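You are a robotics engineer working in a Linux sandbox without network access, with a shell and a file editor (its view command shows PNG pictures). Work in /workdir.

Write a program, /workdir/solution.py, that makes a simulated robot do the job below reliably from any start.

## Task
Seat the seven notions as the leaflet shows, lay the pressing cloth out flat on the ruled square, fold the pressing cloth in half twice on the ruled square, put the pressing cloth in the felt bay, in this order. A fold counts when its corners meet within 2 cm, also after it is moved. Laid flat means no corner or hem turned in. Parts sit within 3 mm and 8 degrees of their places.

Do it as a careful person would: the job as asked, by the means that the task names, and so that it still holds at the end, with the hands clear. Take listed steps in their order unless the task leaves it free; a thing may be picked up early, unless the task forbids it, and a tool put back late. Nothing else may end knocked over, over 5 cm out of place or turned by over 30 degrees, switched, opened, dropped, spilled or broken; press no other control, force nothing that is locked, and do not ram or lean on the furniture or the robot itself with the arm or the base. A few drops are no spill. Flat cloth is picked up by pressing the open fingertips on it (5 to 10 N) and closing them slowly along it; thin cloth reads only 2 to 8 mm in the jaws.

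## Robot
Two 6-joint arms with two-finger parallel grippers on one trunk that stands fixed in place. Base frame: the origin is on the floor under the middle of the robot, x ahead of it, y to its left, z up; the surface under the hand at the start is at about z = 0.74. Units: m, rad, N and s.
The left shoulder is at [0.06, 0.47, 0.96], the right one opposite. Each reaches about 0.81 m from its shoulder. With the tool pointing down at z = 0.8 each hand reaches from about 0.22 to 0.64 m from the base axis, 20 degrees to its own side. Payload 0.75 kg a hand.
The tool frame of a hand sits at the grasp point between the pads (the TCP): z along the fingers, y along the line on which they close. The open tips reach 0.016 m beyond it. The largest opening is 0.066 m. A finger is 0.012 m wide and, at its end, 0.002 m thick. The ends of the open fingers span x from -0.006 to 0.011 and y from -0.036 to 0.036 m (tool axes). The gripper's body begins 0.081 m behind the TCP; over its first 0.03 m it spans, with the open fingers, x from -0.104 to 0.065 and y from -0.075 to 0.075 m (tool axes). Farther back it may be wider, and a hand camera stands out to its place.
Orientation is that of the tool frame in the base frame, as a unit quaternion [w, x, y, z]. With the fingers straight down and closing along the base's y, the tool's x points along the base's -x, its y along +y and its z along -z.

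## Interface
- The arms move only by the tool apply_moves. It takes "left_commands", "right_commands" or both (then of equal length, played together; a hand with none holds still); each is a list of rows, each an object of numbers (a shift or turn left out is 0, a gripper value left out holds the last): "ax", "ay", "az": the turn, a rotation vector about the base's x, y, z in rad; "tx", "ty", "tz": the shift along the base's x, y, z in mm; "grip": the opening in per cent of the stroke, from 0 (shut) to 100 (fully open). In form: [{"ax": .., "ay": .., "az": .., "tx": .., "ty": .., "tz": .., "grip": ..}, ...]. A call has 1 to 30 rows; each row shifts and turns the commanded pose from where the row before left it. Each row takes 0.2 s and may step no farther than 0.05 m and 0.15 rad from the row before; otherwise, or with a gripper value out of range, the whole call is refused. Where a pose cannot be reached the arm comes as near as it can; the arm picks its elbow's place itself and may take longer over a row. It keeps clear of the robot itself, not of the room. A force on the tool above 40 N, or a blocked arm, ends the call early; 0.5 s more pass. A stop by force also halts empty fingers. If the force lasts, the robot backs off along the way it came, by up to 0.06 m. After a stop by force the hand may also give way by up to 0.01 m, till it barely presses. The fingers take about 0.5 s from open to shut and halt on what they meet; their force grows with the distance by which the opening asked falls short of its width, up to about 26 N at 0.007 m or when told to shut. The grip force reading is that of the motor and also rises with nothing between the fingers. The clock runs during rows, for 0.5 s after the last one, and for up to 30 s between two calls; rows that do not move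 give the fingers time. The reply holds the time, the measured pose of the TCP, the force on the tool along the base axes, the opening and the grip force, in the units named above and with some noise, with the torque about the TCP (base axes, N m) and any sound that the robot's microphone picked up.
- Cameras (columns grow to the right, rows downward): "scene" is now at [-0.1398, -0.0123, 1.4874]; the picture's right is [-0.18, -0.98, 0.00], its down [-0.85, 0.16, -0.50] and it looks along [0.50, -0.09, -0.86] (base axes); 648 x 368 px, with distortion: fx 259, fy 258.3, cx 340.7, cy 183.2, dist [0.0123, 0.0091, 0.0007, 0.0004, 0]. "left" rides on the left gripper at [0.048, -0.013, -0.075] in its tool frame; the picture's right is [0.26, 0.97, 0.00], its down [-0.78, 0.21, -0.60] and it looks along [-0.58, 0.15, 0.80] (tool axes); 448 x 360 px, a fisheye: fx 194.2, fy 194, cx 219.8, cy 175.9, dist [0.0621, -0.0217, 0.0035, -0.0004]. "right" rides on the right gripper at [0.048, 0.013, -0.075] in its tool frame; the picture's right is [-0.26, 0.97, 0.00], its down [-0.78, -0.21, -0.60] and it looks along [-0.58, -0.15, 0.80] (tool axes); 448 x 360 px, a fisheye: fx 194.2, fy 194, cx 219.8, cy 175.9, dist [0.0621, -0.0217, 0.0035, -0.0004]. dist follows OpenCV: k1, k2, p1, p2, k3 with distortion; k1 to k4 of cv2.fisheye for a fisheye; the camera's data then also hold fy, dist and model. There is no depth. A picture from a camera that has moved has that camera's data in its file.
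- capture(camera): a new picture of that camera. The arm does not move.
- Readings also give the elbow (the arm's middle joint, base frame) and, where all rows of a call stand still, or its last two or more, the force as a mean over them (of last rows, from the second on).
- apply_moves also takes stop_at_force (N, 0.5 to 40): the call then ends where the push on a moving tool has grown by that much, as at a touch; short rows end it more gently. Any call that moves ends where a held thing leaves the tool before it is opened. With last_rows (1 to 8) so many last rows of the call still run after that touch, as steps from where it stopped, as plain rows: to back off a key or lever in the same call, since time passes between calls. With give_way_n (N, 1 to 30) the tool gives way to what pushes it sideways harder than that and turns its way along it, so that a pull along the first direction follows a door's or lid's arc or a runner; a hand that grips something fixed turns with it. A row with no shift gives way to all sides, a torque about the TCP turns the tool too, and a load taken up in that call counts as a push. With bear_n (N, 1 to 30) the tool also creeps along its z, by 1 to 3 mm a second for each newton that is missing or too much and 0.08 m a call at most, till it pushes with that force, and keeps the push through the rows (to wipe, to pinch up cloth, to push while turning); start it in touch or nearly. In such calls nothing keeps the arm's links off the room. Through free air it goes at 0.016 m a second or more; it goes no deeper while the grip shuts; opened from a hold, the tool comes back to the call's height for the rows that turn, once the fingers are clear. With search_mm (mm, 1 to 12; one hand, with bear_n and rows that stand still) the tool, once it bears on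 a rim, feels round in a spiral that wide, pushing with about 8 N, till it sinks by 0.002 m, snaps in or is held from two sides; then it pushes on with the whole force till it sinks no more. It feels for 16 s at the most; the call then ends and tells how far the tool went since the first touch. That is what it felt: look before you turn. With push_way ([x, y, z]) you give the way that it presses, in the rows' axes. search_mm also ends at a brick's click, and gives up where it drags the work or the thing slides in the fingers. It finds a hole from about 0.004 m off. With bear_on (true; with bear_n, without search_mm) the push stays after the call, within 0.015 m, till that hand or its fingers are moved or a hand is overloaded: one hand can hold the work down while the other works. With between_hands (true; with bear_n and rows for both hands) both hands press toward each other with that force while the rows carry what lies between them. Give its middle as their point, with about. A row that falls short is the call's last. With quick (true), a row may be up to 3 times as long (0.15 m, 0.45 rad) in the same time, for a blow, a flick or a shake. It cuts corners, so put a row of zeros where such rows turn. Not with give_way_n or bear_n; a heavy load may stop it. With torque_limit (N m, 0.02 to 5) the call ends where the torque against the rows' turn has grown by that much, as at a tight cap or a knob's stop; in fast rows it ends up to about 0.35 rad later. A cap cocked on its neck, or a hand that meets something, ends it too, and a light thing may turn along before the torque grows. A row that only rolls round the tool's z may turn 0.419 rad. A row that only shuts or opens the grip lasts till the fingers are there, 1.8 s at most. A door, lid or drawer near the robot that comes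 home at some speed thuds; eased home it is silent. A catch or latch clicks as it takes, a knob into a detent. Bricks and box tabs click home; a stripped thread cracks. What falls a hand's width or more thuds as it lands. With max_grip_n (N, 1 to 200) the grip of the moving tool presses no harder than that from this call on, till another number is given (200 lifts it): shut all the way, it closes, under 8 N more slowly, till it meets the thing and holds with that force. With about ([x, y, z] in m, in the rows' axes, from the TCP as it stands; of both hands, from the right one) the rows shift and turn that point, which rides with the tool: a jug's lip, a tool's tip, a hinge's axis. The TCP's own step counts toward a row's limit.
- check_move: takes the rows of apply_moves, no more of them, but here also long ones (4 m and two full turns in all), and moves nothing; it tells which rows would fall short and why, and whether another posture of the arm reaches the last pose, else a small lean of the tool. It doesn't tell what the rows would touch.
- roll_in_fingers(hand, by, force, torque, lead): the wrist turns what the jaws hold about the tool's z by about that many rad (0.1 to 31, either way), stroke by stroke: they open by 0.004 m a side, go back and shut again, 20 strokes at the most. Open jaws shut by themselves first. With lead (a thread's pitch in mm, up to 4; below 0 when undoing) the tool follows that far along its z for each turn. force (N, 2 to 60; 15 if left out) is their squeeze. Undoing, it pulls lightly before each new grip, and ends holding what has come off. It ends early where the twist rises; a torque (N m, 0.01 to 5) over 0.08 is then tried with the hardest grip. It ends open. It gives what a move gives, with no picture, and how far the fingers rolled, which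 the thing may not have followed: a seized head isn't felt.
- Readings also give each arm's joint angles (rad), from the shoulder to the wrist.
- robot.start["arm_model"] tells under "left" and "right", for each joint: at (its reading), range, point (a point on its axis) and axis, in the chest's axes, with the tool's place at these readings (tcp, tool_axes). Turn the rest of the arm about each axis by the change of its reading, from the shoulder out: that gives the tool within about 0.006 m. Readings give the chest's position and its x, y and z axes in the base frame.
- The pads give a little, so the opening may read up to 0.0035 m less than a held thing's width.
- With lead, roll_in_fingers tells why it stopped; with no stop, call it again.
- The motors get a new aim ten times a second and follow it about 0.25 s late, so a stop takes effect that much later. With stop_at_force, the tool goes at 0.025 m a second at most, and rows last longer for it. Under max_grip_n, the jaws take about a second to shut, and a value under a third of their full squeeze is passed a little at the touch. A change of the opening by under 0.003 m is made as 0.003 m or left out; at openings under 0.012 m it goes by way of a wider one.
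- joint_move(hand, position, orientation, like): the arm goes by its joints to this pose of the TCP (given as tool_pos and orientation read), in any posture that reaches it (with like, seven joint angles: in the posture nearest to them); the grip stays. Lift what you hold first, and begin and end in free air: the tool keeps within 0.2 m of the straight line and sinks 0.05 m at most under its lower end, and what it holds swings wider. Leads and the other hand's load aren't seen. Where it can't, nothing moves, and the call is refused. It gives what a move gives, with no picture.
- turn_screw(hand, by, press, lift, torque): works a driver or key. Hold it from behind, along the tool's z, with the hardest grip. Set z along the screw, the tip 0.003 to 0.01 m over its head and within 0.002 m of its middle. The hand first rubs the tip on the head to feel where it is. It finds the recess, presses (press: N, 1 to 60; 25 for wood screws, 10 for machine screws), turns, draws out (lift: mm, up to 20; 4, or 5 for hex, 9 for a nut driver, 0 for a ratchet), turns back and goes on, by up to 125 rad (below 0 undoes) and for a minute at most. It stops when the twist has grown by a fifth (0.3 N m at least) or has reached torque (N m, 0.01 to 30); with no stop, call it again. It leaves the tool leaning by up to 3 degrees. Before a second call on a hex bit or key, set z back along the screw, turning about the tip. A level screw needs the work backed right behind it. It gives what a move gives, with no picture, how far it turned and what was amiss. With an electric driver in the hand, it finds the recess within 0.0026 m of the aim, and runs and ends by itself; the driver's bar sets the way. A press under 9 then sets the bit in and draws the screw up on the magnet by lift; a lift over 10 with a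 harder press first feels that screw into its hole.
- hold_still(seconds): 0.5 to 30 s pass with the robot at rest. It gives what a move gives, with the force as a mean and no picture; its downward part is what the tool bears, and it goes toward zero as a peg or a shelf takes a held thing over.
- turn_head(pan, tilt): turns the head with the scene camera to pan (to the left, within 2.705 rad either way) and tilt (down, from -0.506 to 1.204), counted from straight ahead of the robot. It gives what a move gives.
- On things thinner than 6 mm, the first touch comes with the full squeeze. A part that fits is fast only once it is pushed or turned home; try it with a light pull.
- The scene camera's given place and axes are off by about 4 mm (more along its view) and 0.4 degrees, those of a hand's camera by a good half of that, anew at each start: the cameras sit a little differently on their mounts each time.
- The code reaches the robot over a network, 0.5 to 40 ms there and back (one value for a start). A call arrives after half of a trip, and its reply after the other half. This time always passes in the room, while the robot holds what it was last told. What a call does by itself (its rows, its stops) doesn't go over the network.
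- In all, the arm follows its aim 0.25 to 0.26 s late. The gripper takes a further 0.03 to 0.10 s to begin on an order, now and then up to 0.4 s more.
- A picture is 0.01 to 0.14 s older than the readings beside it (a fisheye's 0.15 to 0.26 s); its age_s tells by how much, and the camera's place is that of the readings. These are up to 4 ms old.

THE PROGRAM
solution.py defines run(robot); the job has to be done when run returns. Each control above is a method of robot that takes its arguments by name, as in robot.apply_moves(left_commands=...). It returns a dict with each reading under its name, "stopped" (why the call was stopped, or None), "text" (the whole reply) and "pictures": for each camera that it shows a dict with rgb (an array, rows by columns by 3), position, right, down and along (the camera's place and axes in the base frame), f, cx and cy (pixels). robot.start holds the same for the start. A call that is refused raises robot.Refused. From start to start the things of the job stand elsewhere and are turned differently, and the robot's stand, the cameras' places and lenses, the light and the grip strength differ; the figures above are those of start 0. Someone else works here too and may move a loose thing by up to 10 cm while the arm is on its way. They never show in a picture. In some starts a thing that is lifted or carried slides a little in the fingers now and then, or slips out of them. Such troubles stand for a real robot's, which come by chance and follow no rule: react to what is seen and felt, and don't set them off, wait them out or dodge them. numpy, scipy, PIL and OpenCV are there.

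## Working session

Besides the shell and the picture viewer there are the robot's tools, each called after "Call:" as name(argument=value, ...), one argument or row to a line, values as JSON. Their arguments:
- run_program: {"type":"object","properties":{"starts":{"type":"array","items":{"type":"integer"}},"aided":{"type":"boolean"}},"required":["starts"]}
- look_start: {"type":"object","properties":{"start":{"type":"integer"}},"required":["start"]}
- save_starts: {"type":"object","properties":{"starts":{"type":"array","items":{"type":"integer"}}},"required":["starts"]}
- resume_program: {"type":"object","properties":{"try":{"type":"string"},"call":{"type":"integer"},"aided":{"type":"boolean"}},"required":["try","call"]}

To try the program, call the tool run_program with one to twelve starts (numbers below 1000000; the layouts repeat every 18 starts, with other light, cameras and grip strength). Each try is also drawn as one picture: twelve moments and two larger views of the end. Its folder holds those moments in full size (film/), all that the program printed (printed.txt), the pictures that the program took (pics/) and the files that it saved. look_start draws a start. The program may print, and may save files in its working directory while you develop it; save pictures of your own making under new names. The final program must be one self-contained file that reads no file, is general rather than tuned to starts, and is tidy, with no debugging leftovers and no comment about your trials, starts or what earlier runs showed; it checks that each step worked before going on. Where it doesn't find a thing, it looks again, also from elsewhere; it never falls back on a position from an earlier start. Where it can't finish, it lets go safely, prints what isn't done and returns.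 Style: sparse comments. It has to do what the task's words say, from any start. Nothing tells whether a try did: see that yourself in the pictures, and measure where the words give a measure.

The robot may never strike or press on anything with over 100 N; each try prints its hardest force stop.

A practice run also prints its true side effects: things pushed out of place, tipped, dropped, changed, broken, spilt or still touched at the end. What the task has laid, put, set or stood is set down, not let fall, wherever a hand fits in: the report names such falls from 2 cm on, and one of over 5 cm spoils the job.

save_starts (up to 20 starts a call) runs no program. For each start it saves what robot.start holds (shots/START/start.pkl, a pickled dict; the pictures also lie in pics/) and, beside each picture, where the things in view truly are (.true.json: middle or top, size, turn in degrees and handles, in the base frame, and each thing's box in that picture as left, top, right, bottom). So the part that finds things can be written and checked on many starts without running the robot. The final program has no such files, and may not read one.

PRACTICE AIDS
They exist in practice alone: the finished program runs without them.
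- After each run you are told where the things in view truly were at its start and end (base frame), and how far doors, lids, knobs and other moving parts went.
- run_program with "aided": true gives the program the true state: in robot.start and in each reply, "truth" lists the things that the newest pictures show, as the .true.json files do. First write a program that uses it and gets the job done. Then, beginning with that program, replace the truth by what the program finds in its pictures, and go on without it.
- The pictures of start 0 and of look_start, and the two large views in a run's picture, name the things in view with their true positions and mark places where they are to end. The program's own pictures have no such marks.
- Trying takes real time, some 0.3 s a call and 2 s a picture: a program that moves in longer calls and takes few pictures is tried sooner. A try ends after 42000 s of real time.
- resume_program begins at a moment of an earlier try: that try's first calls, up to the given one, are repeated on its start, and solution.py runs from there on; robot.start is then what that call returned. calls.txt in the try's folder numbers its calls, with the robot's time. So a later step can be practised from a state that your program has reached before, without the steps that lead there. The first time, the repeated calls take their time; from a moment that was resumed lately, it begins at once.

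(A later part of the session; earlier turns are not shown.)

```bash
cd /workdir; grep -l "z top" runs/21[57]*/log.pkl runs/209*/log.pkl | wc -l; python3 zz.py 217_start163,217_start165,217_start166,217_start167,217_start168,217_start169,217_start170,217_start176,217_start177 'z top' 5 280 0.04; for s in 163 165 166 167 168 169 170 176 177; do echo $s $(grep -h -E " (F2|Q|BAY) " runs/217_start$s/log.txt | cut -d' ' -f2- | tr '\n' '|'); done
```

```text
9
163 F2 1:3,2,-1 3:5,-7,2 2:-2,-6,4 G11|Q 1:-2,2,-2 3:7,7,1 2:8,-1,4 G12|BAY 1:-1,-1,-1 3:8,7,0 2:8,-8,4 G16|
165 F2 1:-4,1,-5 3:11,4,1 2:9,24,3 G28|Q 1:0,-5,-3 3:-4,10,1 2:-11,5,7 G18|BAY 1:-3,-6,-1 3:-1,15,1 2:3,2,8 G21|
166 F2 1:0,2,-6 3:-22,-12,-2 2:-5,-4,8 G26|Q 1:-1,-1,-6 3:16,-17,-2 2:7,-6,4 G24|BAY 1:-2,-2,-6 3:11,-20,-2 2:8,-13,1 G23|
167 F2 1:-2,3,0 3:-14,-11,0 2:-23,-10,3 G25|Q 1:-3,-4,0 3:14,-12,0 2:13,-20,1 G24|BAY 1:-4,-6,0 3:10,-19,0 2:8,-26,1 G27|
168 F2 1:2,10,0 3:4,5,13 2:-10,1,5 G17|Q 1:-10,3,0 3:-4,5,7 2:-5,-4,7 G11|BAY 1:-8,0,0 3:-4,-6,12 2:12,-35,4 G41|
169 F2 1:-10,4,-1 3:-7,-9,8 2:-14,-10,5 G18|Q 1:-4,-10,0 3:9,-8,2 2:5,-9,3 G13|BAY 1:-5,-11,-3 3:9,-17,1 2:7,-17,2 G19|
170 F2 1:3,1,-4 3:-2,-13,0 2:-1,-12,0 G15|Q 1:-1,3,-4 3:13,-1,0 2:15,-4,0 G18|BAY 1:-2,1,-4 3:11,-4,-1 2:16,-7,-1 G20|
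176 F2 1:-8,4,0 3:2,5,9 2:-6,16,7 G18|Q 1:-1,-9,0 3:-4,1,8 2:-19,-1,7 G21|BAY 1:-4,-10,0 3:-2,-11,7 2:-7,-15,11 G20|
177 F2 1:1,12,-8 3:-4,-2,0 2:-9,-2,0 G19|Q 1:-11,-1,-8 3:2,-3,0 2:3,-8,0 G18|BAY 1:-10,-1,-8 3:2,-6,-1 2:2,-10,0 G17|
```

View /workdir/view/a.png

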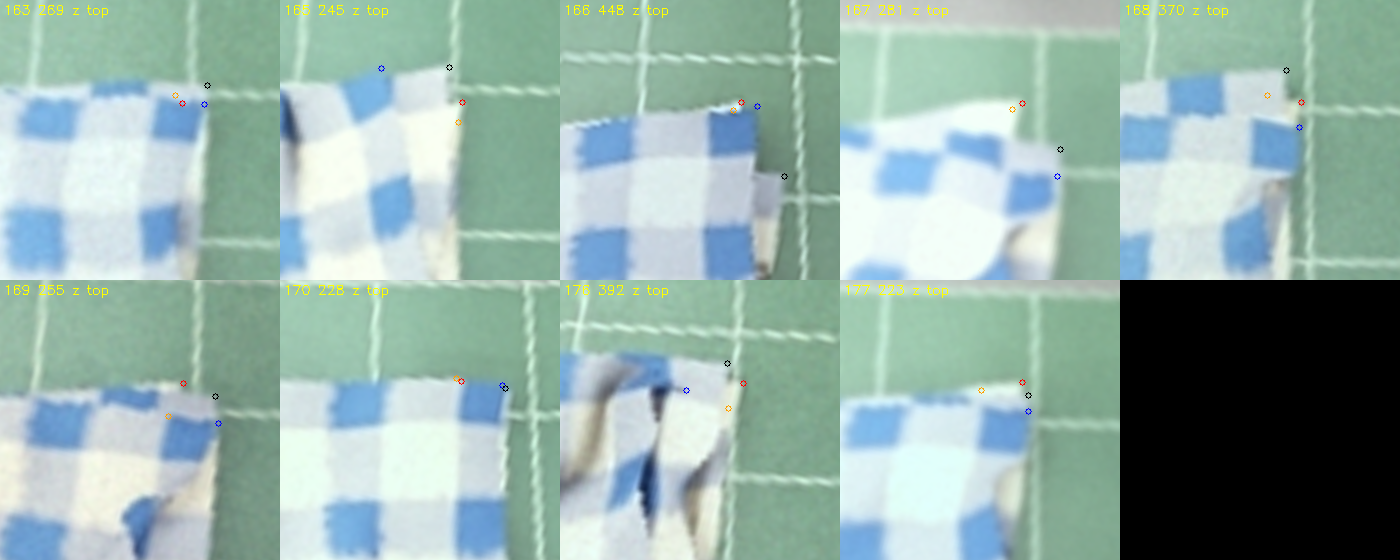

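```bash
cd /workdir; for d in runs/{19[89],20[0-9],215}_start*; do l=$(grep -h -E " (pull|F2|taut|Q|BAY) " $d/log.txt 2>/dev/null | cut -d' ' -f2- | tail -5 | sed 's/ 1:[^ ]*//' | tr '\n' '|'); case "$l" in *BAY*) echo "$(basename $d | sed 's/_start/\//') $l";; esac; done
```

```text
209/148 Q 3:-105,159,0 2:-118,13,-1 G191|pull 5,15,-22|F2 3:6,2,2 2:-2,16,3 G16|Q 3:-2,5,1 2:-11,-3,3 G12|BAY 3:0,0,3 2:5,-32,2 G32|
209/149 Q 3:-105,158,0 2:-117,12,-1 G190|pull -3,8,-6|F2 3:-4,-9,1 2:-1,-1,10 G17|Q 3:10,-5,1 2:1,0,8 G17|BAY 3:7,-15,3 2:0,-15,8 G17|
209/152 Q 3:-105,159,0 2:-118,13,-1 G191|pull 2,-11,5|F2 3:-1,14,0 2:-1,2,1 G14|Q 3:-14,-2,-1 2:-5,-1,0 G14|BAY 3:-14,-1,-2 2:-6,0,0 G14|
209/153 Q 3:-104,160,0 2:-118,14,-1 G191|pull 6,-5,-4|F2 3:8,14,0 2:5,12,2 G16|Q 3:-12,10,-1 2:-12,6,1 G16|BAY 3:-4,-2,2 2:-5,-7,4 G9|
209/154 Q 3:-105,159,0 2:-118,13,-1 G191|pull 5,-3,-5|F2 3:21,10,2 2:16,12,4 G23|Q 3:-6,21,1 2:-10,18,3 G22|BAY 3:-5,23,0 2:-4,14,3 G28|
209/155 Q 3:-104,159,0 2:-117,13,-1 G190|pull -1,-8,-1|F2 3:3,22,8 2:5,16,13 G24|Q 3:-21,5,7 2:-16,6,12 G23|BAY 3:-12,6,9 2:5,-5,7 G20|
209/157 Q 3:-104,160,0 2:-118,14,-1 G191|pull 2,0,-6|F2 3:12,10,-1 2:7,10,1 G16|Q 3:-6,13,-2 2:-9,9,0 G14|BAY 3:-3,1,0 2:-3,-6,0 G7|
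209/158 pull 1,1,-9|F2 3:3,1,0 2:3,9,-1 G11|Q 3:-1,3,0 2:-9,5,-1 G11|Q 3:-1,1,1 2:-4,-5,1 G8|BAY 3:-2,-4,0 2:6,-30,-4 G31|
209/159 Q 3:-106,158,0 2:-118,12,-1 G191|pull -7,26,-23|F2 3:8,3,-1 2:7,21,15 G27|Q 3:-1,7,-1 2:-15,9,14 G25|BAY 3:-2,-4,1 2:-17,-8,17 G25|
209/160 Q 3:-105,159,0 2:-118,13,-1 G191|pull -7,21,-17|F2 3:7,-2,1 2:9,13,0 G16|Q 3:2,7,1 2:-7,6,1 G10|BAY 3:-1,4,1 2:3,-4,0 G9|
209/161 Q 3:-106,159,0 2:-118,12,-1 G191|pull 0,2,-4|F2 3:4,1,1 2:5,5,0 G12|Q 3:-1,3,0 2:-6,4,0 G11|BAY 3:-3,-3,0 2:-3,-8,0 G9|
215/148 pull -6,17,-23 t-15,-25 w2.0|pull 4,9,-27 t-26,-15 w2.2|F2 3:10,-6,0 2:-3,-6,18 G22|Q 3:7,10,0 2:7,-3,17 G21|BAY 3:14,11,0 2:17,-10,15 G26|
215/149 pull -4,2,-5 t-12,-25 w2.0|pull -5,5,-6 t-11,-22 w2.2|F2 3:-4,-11,-1 2:0,-4,6 G16|Q 3:12,-1,0 2:2,2,2 G17|BAY 3:16,-11,-3 2:14,-10,-1 G20|
215/152 pull -2,6,-9 t-11,-19 w2.0|pull -2,3,-10 t-15,-19 w1.9|F2 3:-2,-11,0 2:-6,-4,0 G17|Q 3:9,-5,1 2:-3,-5,0 G16|BAY 3:6,-5,0 2:1,-11,-1 G12|
215/153 pull -2,5,-6 t-7,-18 w2.0|pull -8,19,-16 t-11,-19 w2.4|F2 3:-2,-7,3 2:-3,6,18 G23|Q 3:6,0,2 2:-4,-5,18 G22|BAY 3:7,3,2 2:4,-8,16 G22|
215/154 pull 5,3,-3 t-5,-18 w2.3|pull 6,12,-12 t-13,-22 w1.8|F2 3:6,-5,0 2:0,8,7 G16|Q 3:5,8,0 2:-9,2,3 G16|BAY 3:4,10,0 2:3,-7,4 G17|
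215/155 pull -6,15,-13 t-11,-19 w2.4|pull -2,5,-5 t-4,-22 w2.0|F2 3:1,-12,7 2:-6,-9,11 G24|Q 3:11,1,7 2:6,-4,10 G22|BAY 3:13,2,3 2:13,-13,9 G28|
215/156 pull -3,5,-3 t-22,-4 w1.5|pull -5,3,-2 t-25,-17 w2.0|F2 3:5,2,0 2:8,4,0 G14|Q 3:-3,4,0 2:-7,7,0 G14|BAY 3:2,7,1 2:2,8,2 G19|
215/158 pull -3,3,-39 t-16,-19 w1.6|pull -4,18,-15 t-7,-23 w2.2|F2 3:-2,-6,6 2:-1,14,2 G20|Q 3:6,-2,6 2:-13,-3,2 G19|BAY 3:6,-6,5 2:17,-23,-3 G30|
215/161 pull -9,15,-16 t-7,-22 w2.3|pull -6,10,-8 t0,-19 w1.7|F2 3:-16,5,4 2:-3,19,-2 G20|Q 3:-4,-16,3 2:-26,-4,-1 G26|BAY 3:-6,-15,2 2:-9,-6,3 G16|
```

```bash
cd /workdir; diff bak_src_207/h_fold.py src/h_fold.py; diff bak_src_207/i_job.py src/i_job.py; grep -n "BAY" src/*.py | head
```

```text
82a83,86
>     def moved(spot, t):
>         goal = strip_place(rig)([0, min(0.6 * give, 0.025), 0])
>         return centre + (goal - centre) * min(1, 1.6 * t) + turn(UP * angle * t) @ (spot - centre) * (1 + 0.02 * min(1, 4 * t))
> 
84c88
<     centre, goal = middle_of(corners), strip_place(rig).p
---
>     centre = middle_of(corners)
86,91c90,93
<     paths = {}
<     for arm, corner, middle in zip(rig.arms, corners, (0.6, 0.2)):
<         spot = at_height(corner.p + np.array([0.04, 0.035]) @ corner.hems[::-arm.side], TABLE)
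<         paths[arm] = [fingertip(arm, centre + (goal - centre) * min(1, 1.6 * t)
<                                 + turn(UP * angle * t) @ (spot - centre) * (1 + 0.02 * min(1, 4 * t)),
<                                 arm.outward(spot) + angle * (t - middle)) for t in np.linspace(0, 1, 28)]
---
>     for give in np.arange(0, 0.07, 0.005):
>         spots = [at_height(corner.p + inset @ corner.hems, TABLE) for corner, inset in zip(corners, ([0.035 + give, 0.04], [0.04, 0.035]))]
>         if length(rig.left.lean_to_reach(moved(spots[0], 1) + UP * TIP)) < 0.75:
>             break
93c95,96
<     return draw_along(rig, paths)
---
>     return draw_along(rig, {arm: [fingertip(arm, moved(spot, t), arm.outward(spot) + angle * (t - middle)) for t in np.linspace(0, 1, 28)]
>                             for arm, spot, middle in zip(rig.arms, spots, (0.6, 0.2))})
156,158c159,160
<     def under(self, edges, depth, z, width=OPENING):
<         return {arm: self.leaning(arm, edges[arm] + depth * way + UP * z,
<                                   np.interp(width, [0.01, OPENING], [self.SHUT_LEAN, self.LEANS[arm.name]]), width)
---
>     def under(self, edges, depth, z):
>         return {arm: self.leaning(arm, edges[arm] + depth * way + UP * z, self.LEANS[arm.name], OPENING)
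162c164,165
<         rig, widths = self.rig, np.linspace(OPENING, 0, 15)[1:]
---
>         """The hands stand still as they shut, so that the lower finger lifts the layers and the upper one drags none."""
>         rig = self.rig
167,169c170
<         rig.settle(self.under(edges, depth, z), 0.003)
<         poses = [self.under(edges, depth, z + (OPENING - width) * 0.1, width) for width in widths]
<         rig.play({arm: [pose[arm] for pose in poses] for arm in edges}, dict.fromkeys(edges, widths))
---
>         rig.grip(dict.fromkeys(edges, 0.0), 14)
172a174
>         self.rig.move({arm: self.leaning(arm, at_height(tip_of(arm), TABLE + 0.009), self.SHUT_LEAN) for arm in self.inward}, 0.008)
181,182c183,185
<     FROM_END = 0.0175
<     ENTRY = [(0.003, 0.003), (0.009, 0.003), (0.009, 0.008), (0.018, 0.0035)]
---
>     FROM_END = 0.027
>     ENTRY = [(0.003, 0.002), (0.014, 0.002)]
>     BITE = 0.057
183a187
>     HELD = 0.029
189c193
<         pinch_edge(rig, spots, 0.057, self.ARCH, 0.55, 4.0, TWO_LAYERS)
---
>         pinch_edge(rig, spots, self.BITE, self.ARCH, 0.55, 4.0, TWO_LAYERS)
214,215c218,219
<             tip = at_height(tip_of(arm), TABLE + 0.009)
<             pulled[arm] = self.leaning(arm, tip - ahead * min((tip - near[arm]) @ ahead - 0.008, tip[0] - 0.27), self.SHUT_LEAN)
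---
>             tip = at_height(tip_of(arm), TABLE + self.HELD) - 0.011 * way
>             pulled[arm] = self.leaning(arm, tip - 0.7 * ahead * min((tip - near[arm]) @ ahead - 0.008, tip[0] - 0.27), self.SHUT_LEAN)
223c227
<             ends[arm] = far[arm] + shift + depth * way - ahead * (self.FROM_END - 0.002)
---
>             ends[arm] = far[arm] + shift + depth * way - ahead * (self.FROM_END + 0.003)
228c232
<         return [self.leaning(arm, start + (end - start) * t + UP * (0.012 * (1 - t) + 0.088 * np.sin(page)),
---
>         return [self.leaning(arm, start + (end - start) * t + UP * (self.HELD * (1 - t) + 0.085 * np.sin(page)),
250c254
<         rig.move({arm: [path[-1].shifted(shift) for shift in (0.03 * back + UP * 0.003, 0.04 * back + UP * 0.08)]
---
>         rig.move({arm: [path[-1].shifted(shift) for shift in (0.04 * back + UP * 0.004, 0.05 * back + UP * 0.08)]
40c40
<     grip.scoop({arm: edge + left * ((seen - edge) @ left)}, [(0.006, 0.002), (0.012, 0.002), (0.019, 0.003)])
---
>     grip.scoop({arm: edge + left * ((seen - edge) @ left)}, [(0.006, 0.002), (0.014, 0.002)])
src/e_tray_sight.py:75:BAY = np.array([0.065, 0.0, 0.0])
src/e_tray_sight.py:76:BAY_SIZE = np.array([0.216, 0.236])
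src/e_tray_sight.py:94:        bay = (np.abs((local - BAY)[..., :2]) - BAY_SIZE / 2).max(-1)
src/f_notions.py:13:    x, y = BAY_SIZE / 2
src/f_notions.py:16:    solids = [Solid(tray, BAY + np.r_[low, -BOARD], BAY + np.r_[high, 0.028]) for low, high in walls]
src/g_cloth.py:202:            spots = sorted(checks, key=lambda p: length(p - rig.tray(BAY)))
src/i_job.py:50:        return grip.leaning(arm, rig.tray(BAY + [-0.004, y, z]), 0.76, width)
src/i_job.py:63:    return checks is not None and (np.abs(rig.tray.local(checks) - BAY)[:, :2] < BAY_SIZE / 2).all()
```

```bash
cd /workdir; cat tb.py tv.py x.sh; cat e77.py | tail -40; ls runs/215_start148 runs/210_start148; head -c 600 runs/210_start148/printed.txt; sed -n 150,308p src/b_robot.py
```

```text
def short(tag):
    _scene(RIG)
    if 'pressing cloth' in SPY.truth and 'ORD' in LAST:
        C=1e3*RIG.mat.local(own(RIG))[LAST['ORD']]; TR.append(tag+' '+' '.join(','.join(str(int(round(x))) for x in (C[i]-C[0])[:2]) for i in (1,3,2))+(f' w{1e3*RIG.right.width:.1f}' if tag=='h' else ''))
wrap_fn('take_by_fold',lambda *a:(short('h'),keep('z stow',RIG.look(RIG.right),spot=tip_of(RIG.right))))
_mv=Rig.move
def mv(s,routes,*a,**k):
    if sys._getframe(1).f_code.co_name=='lay_in_bay' and len(routes[s.right])>3:
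        P=routes[s.right]
        for t,p in (('up',P[:2]),('over',P[2:4]),('down',P[4:])): _mv(s,{s.right:p},*a,**k); short(t)
        return True
    return _mv(s,routes,*a,**k)
Rig.move=mv
N=[0]
def pick(*a):
    k=(VAR+N[0])%len(Q['vars']); N[0]+=1; exec(Q['vars'][k],globals()); TR.append('\n  '+'ABCD'[k])
_re=Page.raise_end
Page.raise_end=lambda s,*a:(pick(),_re(s,*a))
_ih=Page.is_held
Page.is_held=lambda s:N[0]>Q.get('skip',0) and _ih(s)
#!/bin/bash
cd /workdir; cat common.py $1 > e.py; python3 build.py e.py $2
def offs(tag):
    _scene(RIG); C=1e3*RIG.mat.local(own(RIG)); D=(C[1:]-C[0]).round().astype(int)
    print(SPY.n,tag,str(D.tolist()).replace(' ',''),'c0',C[0,:2].round(),'tip',mm(tip_of(RIG.right)),'top',round(1e3*(SPY.truth['pressing cloth']['top_z']-TABLE)),'w',round(1e3*RIG.right.width,1))
def scoop(self, edges, entry):
    entry=V.get('entry',entry)
    rig, widths = self.rig, np.linspace(OPENING, 0, 15)[1:]
    rig.move(self.under(edges, -0.016, 0.009), 0.02)
    rig.settle(self.under(edges, -0.01, entry[0][1] + 0.0005), 0.001)
    offs('before')
    for depth, z in entry:
        rig.move(self.under(edges, depth, z), 0.003)
    if V.get('settle'): rig.settle(self.under(edges, depth, z), 0.003)
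    offs('in'); keep('in',rig.look(rig.right),spot=edges[rig.right])
    if V.get('still'):
        rig.grip(dict.fromkeys(edges, 0.0),14)
    else:
        P={arm:[self.leaning(arm,edges[arm]+(depth+V['dd']*t)*way+UP*(z+V['dz']*t),self.LEANS[arm.name]+V['dl']*t,w) for w in widths for t in [1-w/OPENING]] for arm,way in self.inward.items()}
        rig.play(P, dict.fromkeys(edges, widths))
    rig.grip(dict.fromkeys(edges, 0.0))
    offs('shut'); keep('shut',rig.look(rig.right),spot=tip_of(rig.right))
SideGrip.scoop=scoop
def body(robot):
    global V
    rig,L,R=resume(robot)
    for V in Q:
        print(V); c=survey(rig)
        if take_by_fold(rig,c):
            g=SideGrip(rig,[R],lengthwise(c.sheet())); p=at_height(tip_of(R),TABLE)-[0,0.015,0]
            rig.move({R:[g.leaning(R,p+UP*0.04,0.8),g.leaning(R,p+UP*0.009,0.76)]},0.009); W=np.linspace(0,0.016,4)[1:]
            rig.play({R:[g.leaning(R,p+UP*0.009,0.76,w) for w in W]},{R:W}); rig.let_go([R],0.016,1)
            rig.move({R: [R.pose.shifted(UP * 0.015 - [0,0.02,0]), R.pose.shifted(UP * 0.08 - [0,0.06,0])]}, 0.008); offs('laid')
runs/210_start148:
calls.txt
film
film.png
log.pkl
log.txt
pics
printed.txt
solution.py

runs/215_start148:
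calls.txt
film
film.png
log.pkl
log.txt
pics
printed.txt
solution.py
state at 471.2 471.2
== call 43 t 549.1 ready
45  [[-2,1,0],[-5,-12,6],[-2,2,3]] c0-tip [ -35.  157. -102.] top 18 w 65.8
49  [[-2,1,0],[-5,-12,6],[-2,2,3]] c0-tip [-36. 155. -37.] top 18 w 65.8
51  [[-2,1,0],[-5,-12,6],[-2,2,3]] c0-tip [-37. 148. -30.] top 18 w 65.8
53  [[-2,1,0],[-5,-12,6],[-2,2,3]] c0-tip [-45. 138. -30.] top 18 w 65.5
55  [[-2,1,0],[-4,-12,6],[-2,2,3]] c0-tip [-46. 131. -30.] top 23 w 64.8
57  [[-3,1,0],[-5,-12,6],[-3,2,3]] c0-tip [-42. 120. -30.] top 30 w 65.5
59  [[-1,-1,0],[-9,-6,4],[-4,4,2]] c0-tip [-27. 131.  -7.] top 26 w 2.5
62  [[1,-3,0],[-9,-5,4],[-5,5,2]] c0-tip             step = last.twist_to(command)
            step /= max(1, length(step[:3]) / 0.049, length(step[3:]) / 0.148)
            last = last.nudged(step)
            rows.append(dict(zip(("tx", "ty", "tz", "ax", "ay", "az"), map(float, step * [1e3, 1e3, 1e3, 1, 1, 1]))))
        return rows, q + slack


class Rig:
    def __init__(self, robot):
        self.robot = robot
        self.left, self.right = self.arms = [Arm(name, robot.start) for name in ("left", "right")]
        self.scene_fix = Pose(np.zeros(3), np.eye(3))
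        self.gains = {camera: np.ones(3) for camera in ("scene", "left", "right")}
        self.mat = self.tray = None
        self.fixtures = []
        self.cloth_y, self.free = 0.0, (-1, 1)
        self.folded_side = None

    def take(self, reply):
        for arm in self.arms:
            arm.read(reply)
            if reply["stopped"]:
                arm.slack, arm.strain = np.zeros(6), np.zeros(6)
        self.reply = reply
        return not reply["stopped"] and "out of reach" not in reply["text"]

    def play(self, paths, grips=None, loads=0.0, **options):
        """Runs one pose a row for each arm; False if the call stopped or fell short.

        Cloth that shifts between moving fingers stops a call as if it had been lost, so the rows then go on.
        """
        first, count = 0, len(next(iter(paths.values())))
        while first < count:
            commands, aims = {}, {}
            for arm, poses in paths.items():
                rows, aims[arm] = arm.rows(poses[first:first + 30], np.broadcast_to(loads, count)[first:])
                if grips and arm in grips:
                    for row, width in zip(rows, np.broadcast_to(grips[arm], count)[first:]):
                        row["grip"] = float(np.clip(100 * width / OPENING, 0, 100))
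                commands[arm.name + "_commands"] = rows
            done = self.take(self.robot.apply_moves(**commands, **options))
            for arm, aim in aims.items():
                arm.slack, arm.strain = np.clip(aim - arm.q, -PLAY, PLAY) * done, arm.strain * done
            shifted = grips and re.search(r"row (\d+).*held thing left", self.reply["stopped"] or "")
            if not (done or shifted):
                if "other arm" in self.reply["text"]:
                    self.part()
                return False
            first += 30 if done else int(shifted[1])
        return True

    def part(self):
        """Frees hands that are in each other's way."""
        x, y, _ = 8 * unit(at_height(self.left.pose([0, 0, -0.12]) - self.right.pose([0, 0, -0.12]), 0))
        self.take(self.robot.apply_moves(**{arm.name + "_commands": [{"tx": float(arm.side * x), "ty": float(arm.side * y), "tz": 2.0}] * 3
                                            for arm in self.arms}))

    def move(self, routes, step=0.03, grips=None, **options):
        """Takes the arms together along lists of waypoints, easing in and out."""
        routes = {arm: [arm.pose] + (route if isinstance(route, list) else [route]) for arm, route in routes.items()}
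        legs = []
        for i in range(len(next(iter(routes.values()))) - 1):
            size = 1e-4
            for arm, route in routes.items():
                swing = 4 * length(route[i].twist_to(arm.between(route[i], route[i + 1], 0.25))[3:])
                size = max(size, length(route[i + 1].p - route[i].p) / step, swing / min(0.11, 8 * step))
            legs.append(size)
        marks = np.r_[0, np.cumsum(legs)]
        speeds = np.ones(int(np.ceil(marks[-1])))
        if marks[-1] * step > 0.012 and step > 0.006:
            speeds = np.r_[0.4, speeds, 0.5, 0.2, 0.05]
        places = np.interp(np.cumsum(speeds) / speeds.sum() * marks[-1], marks, np.arange(len(marks)))
        paths = {arm: [arm.between(route[i], route[i + 1], t - i) for t in places for i in [min(int(t), len(legs) - 1)]]
                 for arm, route in routes.items()}
        return self.play(paths, grips, **options)

    def settle(self, goals, within=0.0015, tries=4):
        for _ in range(tries):
            misses = {arm: arm.pose.twist_to(goal) for arm, goal in goals.items()}
            off = {arm: goals[arm] for arm, miss in misses.items() if length(miss[:3]) > within or length(miss[3:]) > 0.015}
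            if not off:
                return True
            if not self.move(off, step=0.01):
                return False
        return False

    def go(self, arm, route, step=0.03, width=None, within=0.004):
        route = route if isinstance(route, list) else [route]
        done = self.move({arm: route}, step, None if width is None else {arm: width})
        if done:
            self.settle({arm: route[-1]}, within)
        return done

    def grip(self, widths, rows=1, **options):
        """Takes the fingers to these openings, evenly over the rows."""
        commands = {arm.name + "_commands": [{"grip": float(np.clip(100 * w / OPENING, 0, 100))}
                                             for w in np.linspace(arm.width, width, rows + 1)[1:]]
                    for arm, width in widths.items()}
        return self.take(self.robot.apply_moves(**commands, **options))

    def let_go(self, arms, width, rows=3):
        for _ in range(3):
            self.grip({arm: width for arm in arms}, rows)
            if all(arm.width > width - 0.004 for arm in arms):
                return

    def pause(self, seconds=0.5):
        self.take(self.robot.hold_still(seconds=seconds))

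    def look(self, arm):
        self.pause()
        view = View(self.robot.capture(camera=arm.name)["pictures"][arm.name], self.gains[arm.name])
        view.mount = (arm.reading.inverse() * view.pose).shifted(-PAD - arm.mount_error)
        view.opening = arm.width
        return view.placed(arm.pose * view.mount)

    def scene(self):
        view = View(self.robot.capture(camera="scene")["pictures"]["scene"], self.gains["scene"])
        return view.placed(self.scene_fix * view.pose)

    def park(self, *arms):
        rests = {arm: arm.over([0.33, arm.side * 0.5, 1.02], 0.0) for arm in arms}
        routes = {arm: [arm.pose.shifted(UP * np.clip(0.9 - arm.pose.p[2], 0, 0.2)), rest]
                  for arm, rest in rests.items() if length(rest.p - arm.pose.p) > 0.03}
        if routes:
            self.move(routes, step=0.035)
        for arm in routes:
            q = arm.solve(rests[arm], arm.zero)
            if np.abs(q - arm.q).max() > 0.5 and arm.pose.p[2] > 0.88:
                self.unwind(arm, q)

    def unwind(self, arm, q):
        """Takes an arm that has got into another posture back to these joint angles."""
        pose = arm.nominal(q)[0]
        with contextlib.suppress(self.robot.Refused):
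            self.take(self.robot.joint_move(hand=arm.name, position=pose.p.tolist(), like=np.insert(q, 2, 0).tolist(),
                                            orientation=np.roll(Rotation.from_matrix(pose.R).as_quat(), 1).tolist()))

    def make_way(self, arm):
        self.park(*(other for other in self.arms if other is not arm))


def tip_of(arm):
    return arm.pose([0, 0, TIP])


def fingers_offset(view):
    """How far the open fingers lie from where the camera's given mount puts them."""
    curves = []
    for side in (1, -1):
        corners = FINGER_OUTLINE * [1, side, 1] - PAD
        for a, b, count in zip(corners, corners[1:], (14, 6, 14)):
            ends = [a + (b - a) * 0.15, b - (b - a) * 0.15]
            curves.append(segment(*ends[::-side], count))
    points, along = joined(curves)
    view, grey = view.placed(view.mount), view.rgb.mean(-1) / 255
    fit = Fit(lambda x: (view.project(points + x), view.project(points + x + 1e-4 * along)),
              lambda uv: rise(sample(grey, uv)), [0.003] * 3, [12, 8, 4, 2], least=0.08)
    return fit.x if fit.good.mean() > 0.7 else None
```

```bash
cd /workdir; cp -r src bak_src_217; cat > e79.py <<'E'
def offs(tag):
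    v=_scene(RIG); keep(tag,v); C=1e3*RIG.mat.local(own(RIG)); D=(C[1:]-C[0]).round().astype(int)
    print(SPY.n,tag,str(D.tolist()).replace(' ',''),'c0',(1e3*(RIG.tray.local(own(RIG)[0])-BAY)).round(),'tip',(1e3*(RIG.tray.local(tip_of(RIG.right))-BAY)).round(),'top',round(1e3*(SPY.truth['pressing cloth']['top_z']-TABLE)),'w',round(1e3*RIG.right.width,1))
def body(robot):
    rig,L,R=resume(robot); c=survey(rig); offs('Q')
    find_tray(rig,NOTIONS)
    if not take_by_fold(rig,c): return
    offs('held')
    arm, left = rig.right, rig.tray.R[:, 1]
    grip, widths = SideGrip(rig, [arm], rig.tray.R[:, 0]), np.linspace(0, 0.016, 4)[1:]
    at=lambda y,z,lean=0.76,width=0.0: grip.leaning(arm, rig.tray(BAY + [-0.004, y, z]), lean, width)
    p=rig.tray.local(tip_of(R))-BAY
    rig.move({R:[grip.leaning(R,tip_of(R)+UP*z+left*y,l) for y,z,l in ((-0.005,0.03,0.9),(0.02,0.11,0.7),(0.05,0.17,0.5))]},0.009); rig.pause(1); offs('hang')
    for k,P in enumerate(Q):
        rig.move({R:[at(*x) for x in P]},0.009); offs(f'p{k}')
    rig.play({arm: [at(-0.045, 0.009,0.76, width) for width in widths]}, {arm: widths})
    rig.let_go([arm], widths[-1], 1)
    rig.move({arm: [arm.pose.shifted(UP * 0.015 - 0.02 * left), arm.pose.shifted(UP * 0.08 - 0.06 * left)]}, 0.008)
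    survey(rig); offs('bay')
E
./p.sh e79.py 209_start148 'Q=[[(0.19,0.15,0.6),(0.09,0.15)],[(0.03,0.13),(-0.02,0.085),(-0.05,0.035)],[(-0.045,0.009)]]'
```

```text
(no output)
```

Call:
resume_program(
  try="209_start148",
  call=247,
  aided=true,
)

```text
start 148: the program ran to its end; ended at 533 s after 36 calls; force stops 0; side effects: none; picture: runs/218_start148/film.png
truly, at the start (base frame, m): blue cotton reel middle [0.434, 0.161, 0.764], turned 82.0 degrees; red cotton reel middle [0.382, 0.104, 0.764], turned 111.0 degrees; black cotton reel middle [0.446, 0.226, 0.764], turned 150.0 degrees; tailors thimble middle [0.295, 0.111, 0.755], turned 57.0 degrees; round tape measure middle [0.352, 0.318, 0.755], turned 94.0 degrees; little pincushion middle [0.322, 0.226, 0.763], turned 37.0 degrees; chalk pen middle [0.349, 0.177, 0.776], turned -177.0 degrees; pressing cloth middle [0.57, 0.291, 0.756], its own corners [[0.523, 0.396, 0.741], [0.51, 0.25, 0.74], [0.628, 0.237, 0.741], [0.639, 0.386, 0.741]], 30% lying open; ruled square top [0.45, -0.13, 0.74], turned -90.0 degrees; felt bay top [0.525, -0.465, 0.748], turned -90.0 degrees; pink notions tray middle [0.375, 0.215, 0.746], turned -90.0 degrees
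truly, at the end (base frame, m): blue cotton reel middle [0.434, 0.161, 0.764], turned 82.0 degrees; red cotton reel middle [0.382, 0.104, 0.764], turned 111.0 degrees; black cotton reel middle [0.446, 0.226, 0.764], turned 150.0 degrees; tailors thimble middle [0.295, 0.111, 0.755], turned 57.0 degrees; round tape measure middle [0.352, 0.318, 0.755], turned 94.0 degrees; little pincushion middle [0.322, 0.226, 0.763], turned 37.0 degrees; chalk pen middle [0.349, 0.177, 0.776], turned -177.0 degrees; pressing cloth middle [0.52, -0.486, 0.755], its own corners [[0.61, -0.439, 0.749], [0.596, -0.444, 0.749], [0.603, -0.454, 0.752], [0.573, -0.409, 0.749]], 27% lying open; ruled square top [0.45, -0.13, 0.74], turned -90.0 degrees; felt bay top [0.525, -0.465, 0.748], turned -90.0 degrees; wooden fitting tray middle [0.46, -0.465, 0.758], turned -90.0 degrees; pink notions tray middle [0.375, 0.215, 0.746], turned -90.0 degrees
state at 471.2 471.2
4 Q [[-2,0,0],[-11,-3,3],[-2,5,1]] c0 [-37. 449.  -7.] tip [-189.  -32.  273.] top 20 w 66.0
19 held [[-3,1,0],[3,-22,4],[-1,4,1]] c0 [-34. 455.  -7.] tip [-98. 336.  19.] top 46 w 8.8
22 hang [[-4,-27,-5],[-4,2,30],[-16,-3,-11]] c0 [-18. 400.  62.] tip [-94. 386. 187.] top 220 w 8.8
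25 p0 [[-14,-24,-11],[-7,4,30],[-19,-2,-13]] c0 [ 80. 102.  32.] tip [ -4.  92. 153.] top 183 w 8.8
27 p1 [[-16,2,0],[-9,-17,4],[-34,34,0]] c0 [87. 18.  1.] tip [ -4. -48.  37.] top 66 w 8.8
29 p2 [[-15,0,0],[-10,-16,4],[-34,33,0]] c0 [87. 21.  1.] tip [ -4. -45.  10.] top 49 w 8.8
36 bay [[-14,-5,0],[-7,-15,3],[-37,30,0]] c0 [86. 27.  1.] tip [-188.  -44.  268.] top 36 w 14.3
```

```bash
cd /workdir; cat sq.py; python3 sq.py 218_start148 0 40 5 300
```

```text
from dev import *
# sq.py RUN from to cols px : all views as top views
ims=[]; px=int(sys.argv[5])
for v in views(sys.argv[1]):
    if int(sys.argv[2])<=v.call<=int(sys.argv[3]):
        plan=Plan(v.mat.p[0]+np.array([-0.2,0.2]),v.mat.p[1]+np.array([-0.2,0.2]),0.4/px,TABLE+0.002)
        im=np.ascontiguousarray(np.clip(plan.draw(v)*0.9,0,255).astype(np.uint8))
        if 'pressing cloth' in v.truth:
            C=np.array(v.truth['pressing cloth']['own_corners'])+v.mat.p-v.truth['ruled square']['top']
            for k,c in enumerate(plan.index(C)): cv2.circle(im,tuple(int(x) for x in c.round()),3,[(255,0,0),(255,160,0)][k%2],1)
        if v.fisheye:
            c=plan.index((v.pose*v.mount.inverse())([0,0,TIP])); cv2.drawMarker(im,tuple(int(x) for x in c.round()),(255,0,255),0,8)
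        ims.append(label(np.ascontiguousarray(im[::-1,::-1]),f'{v.call} {v.tag[:22]}'))
show('a',montage(ims,int(sys.argv[4]),1.0))
```

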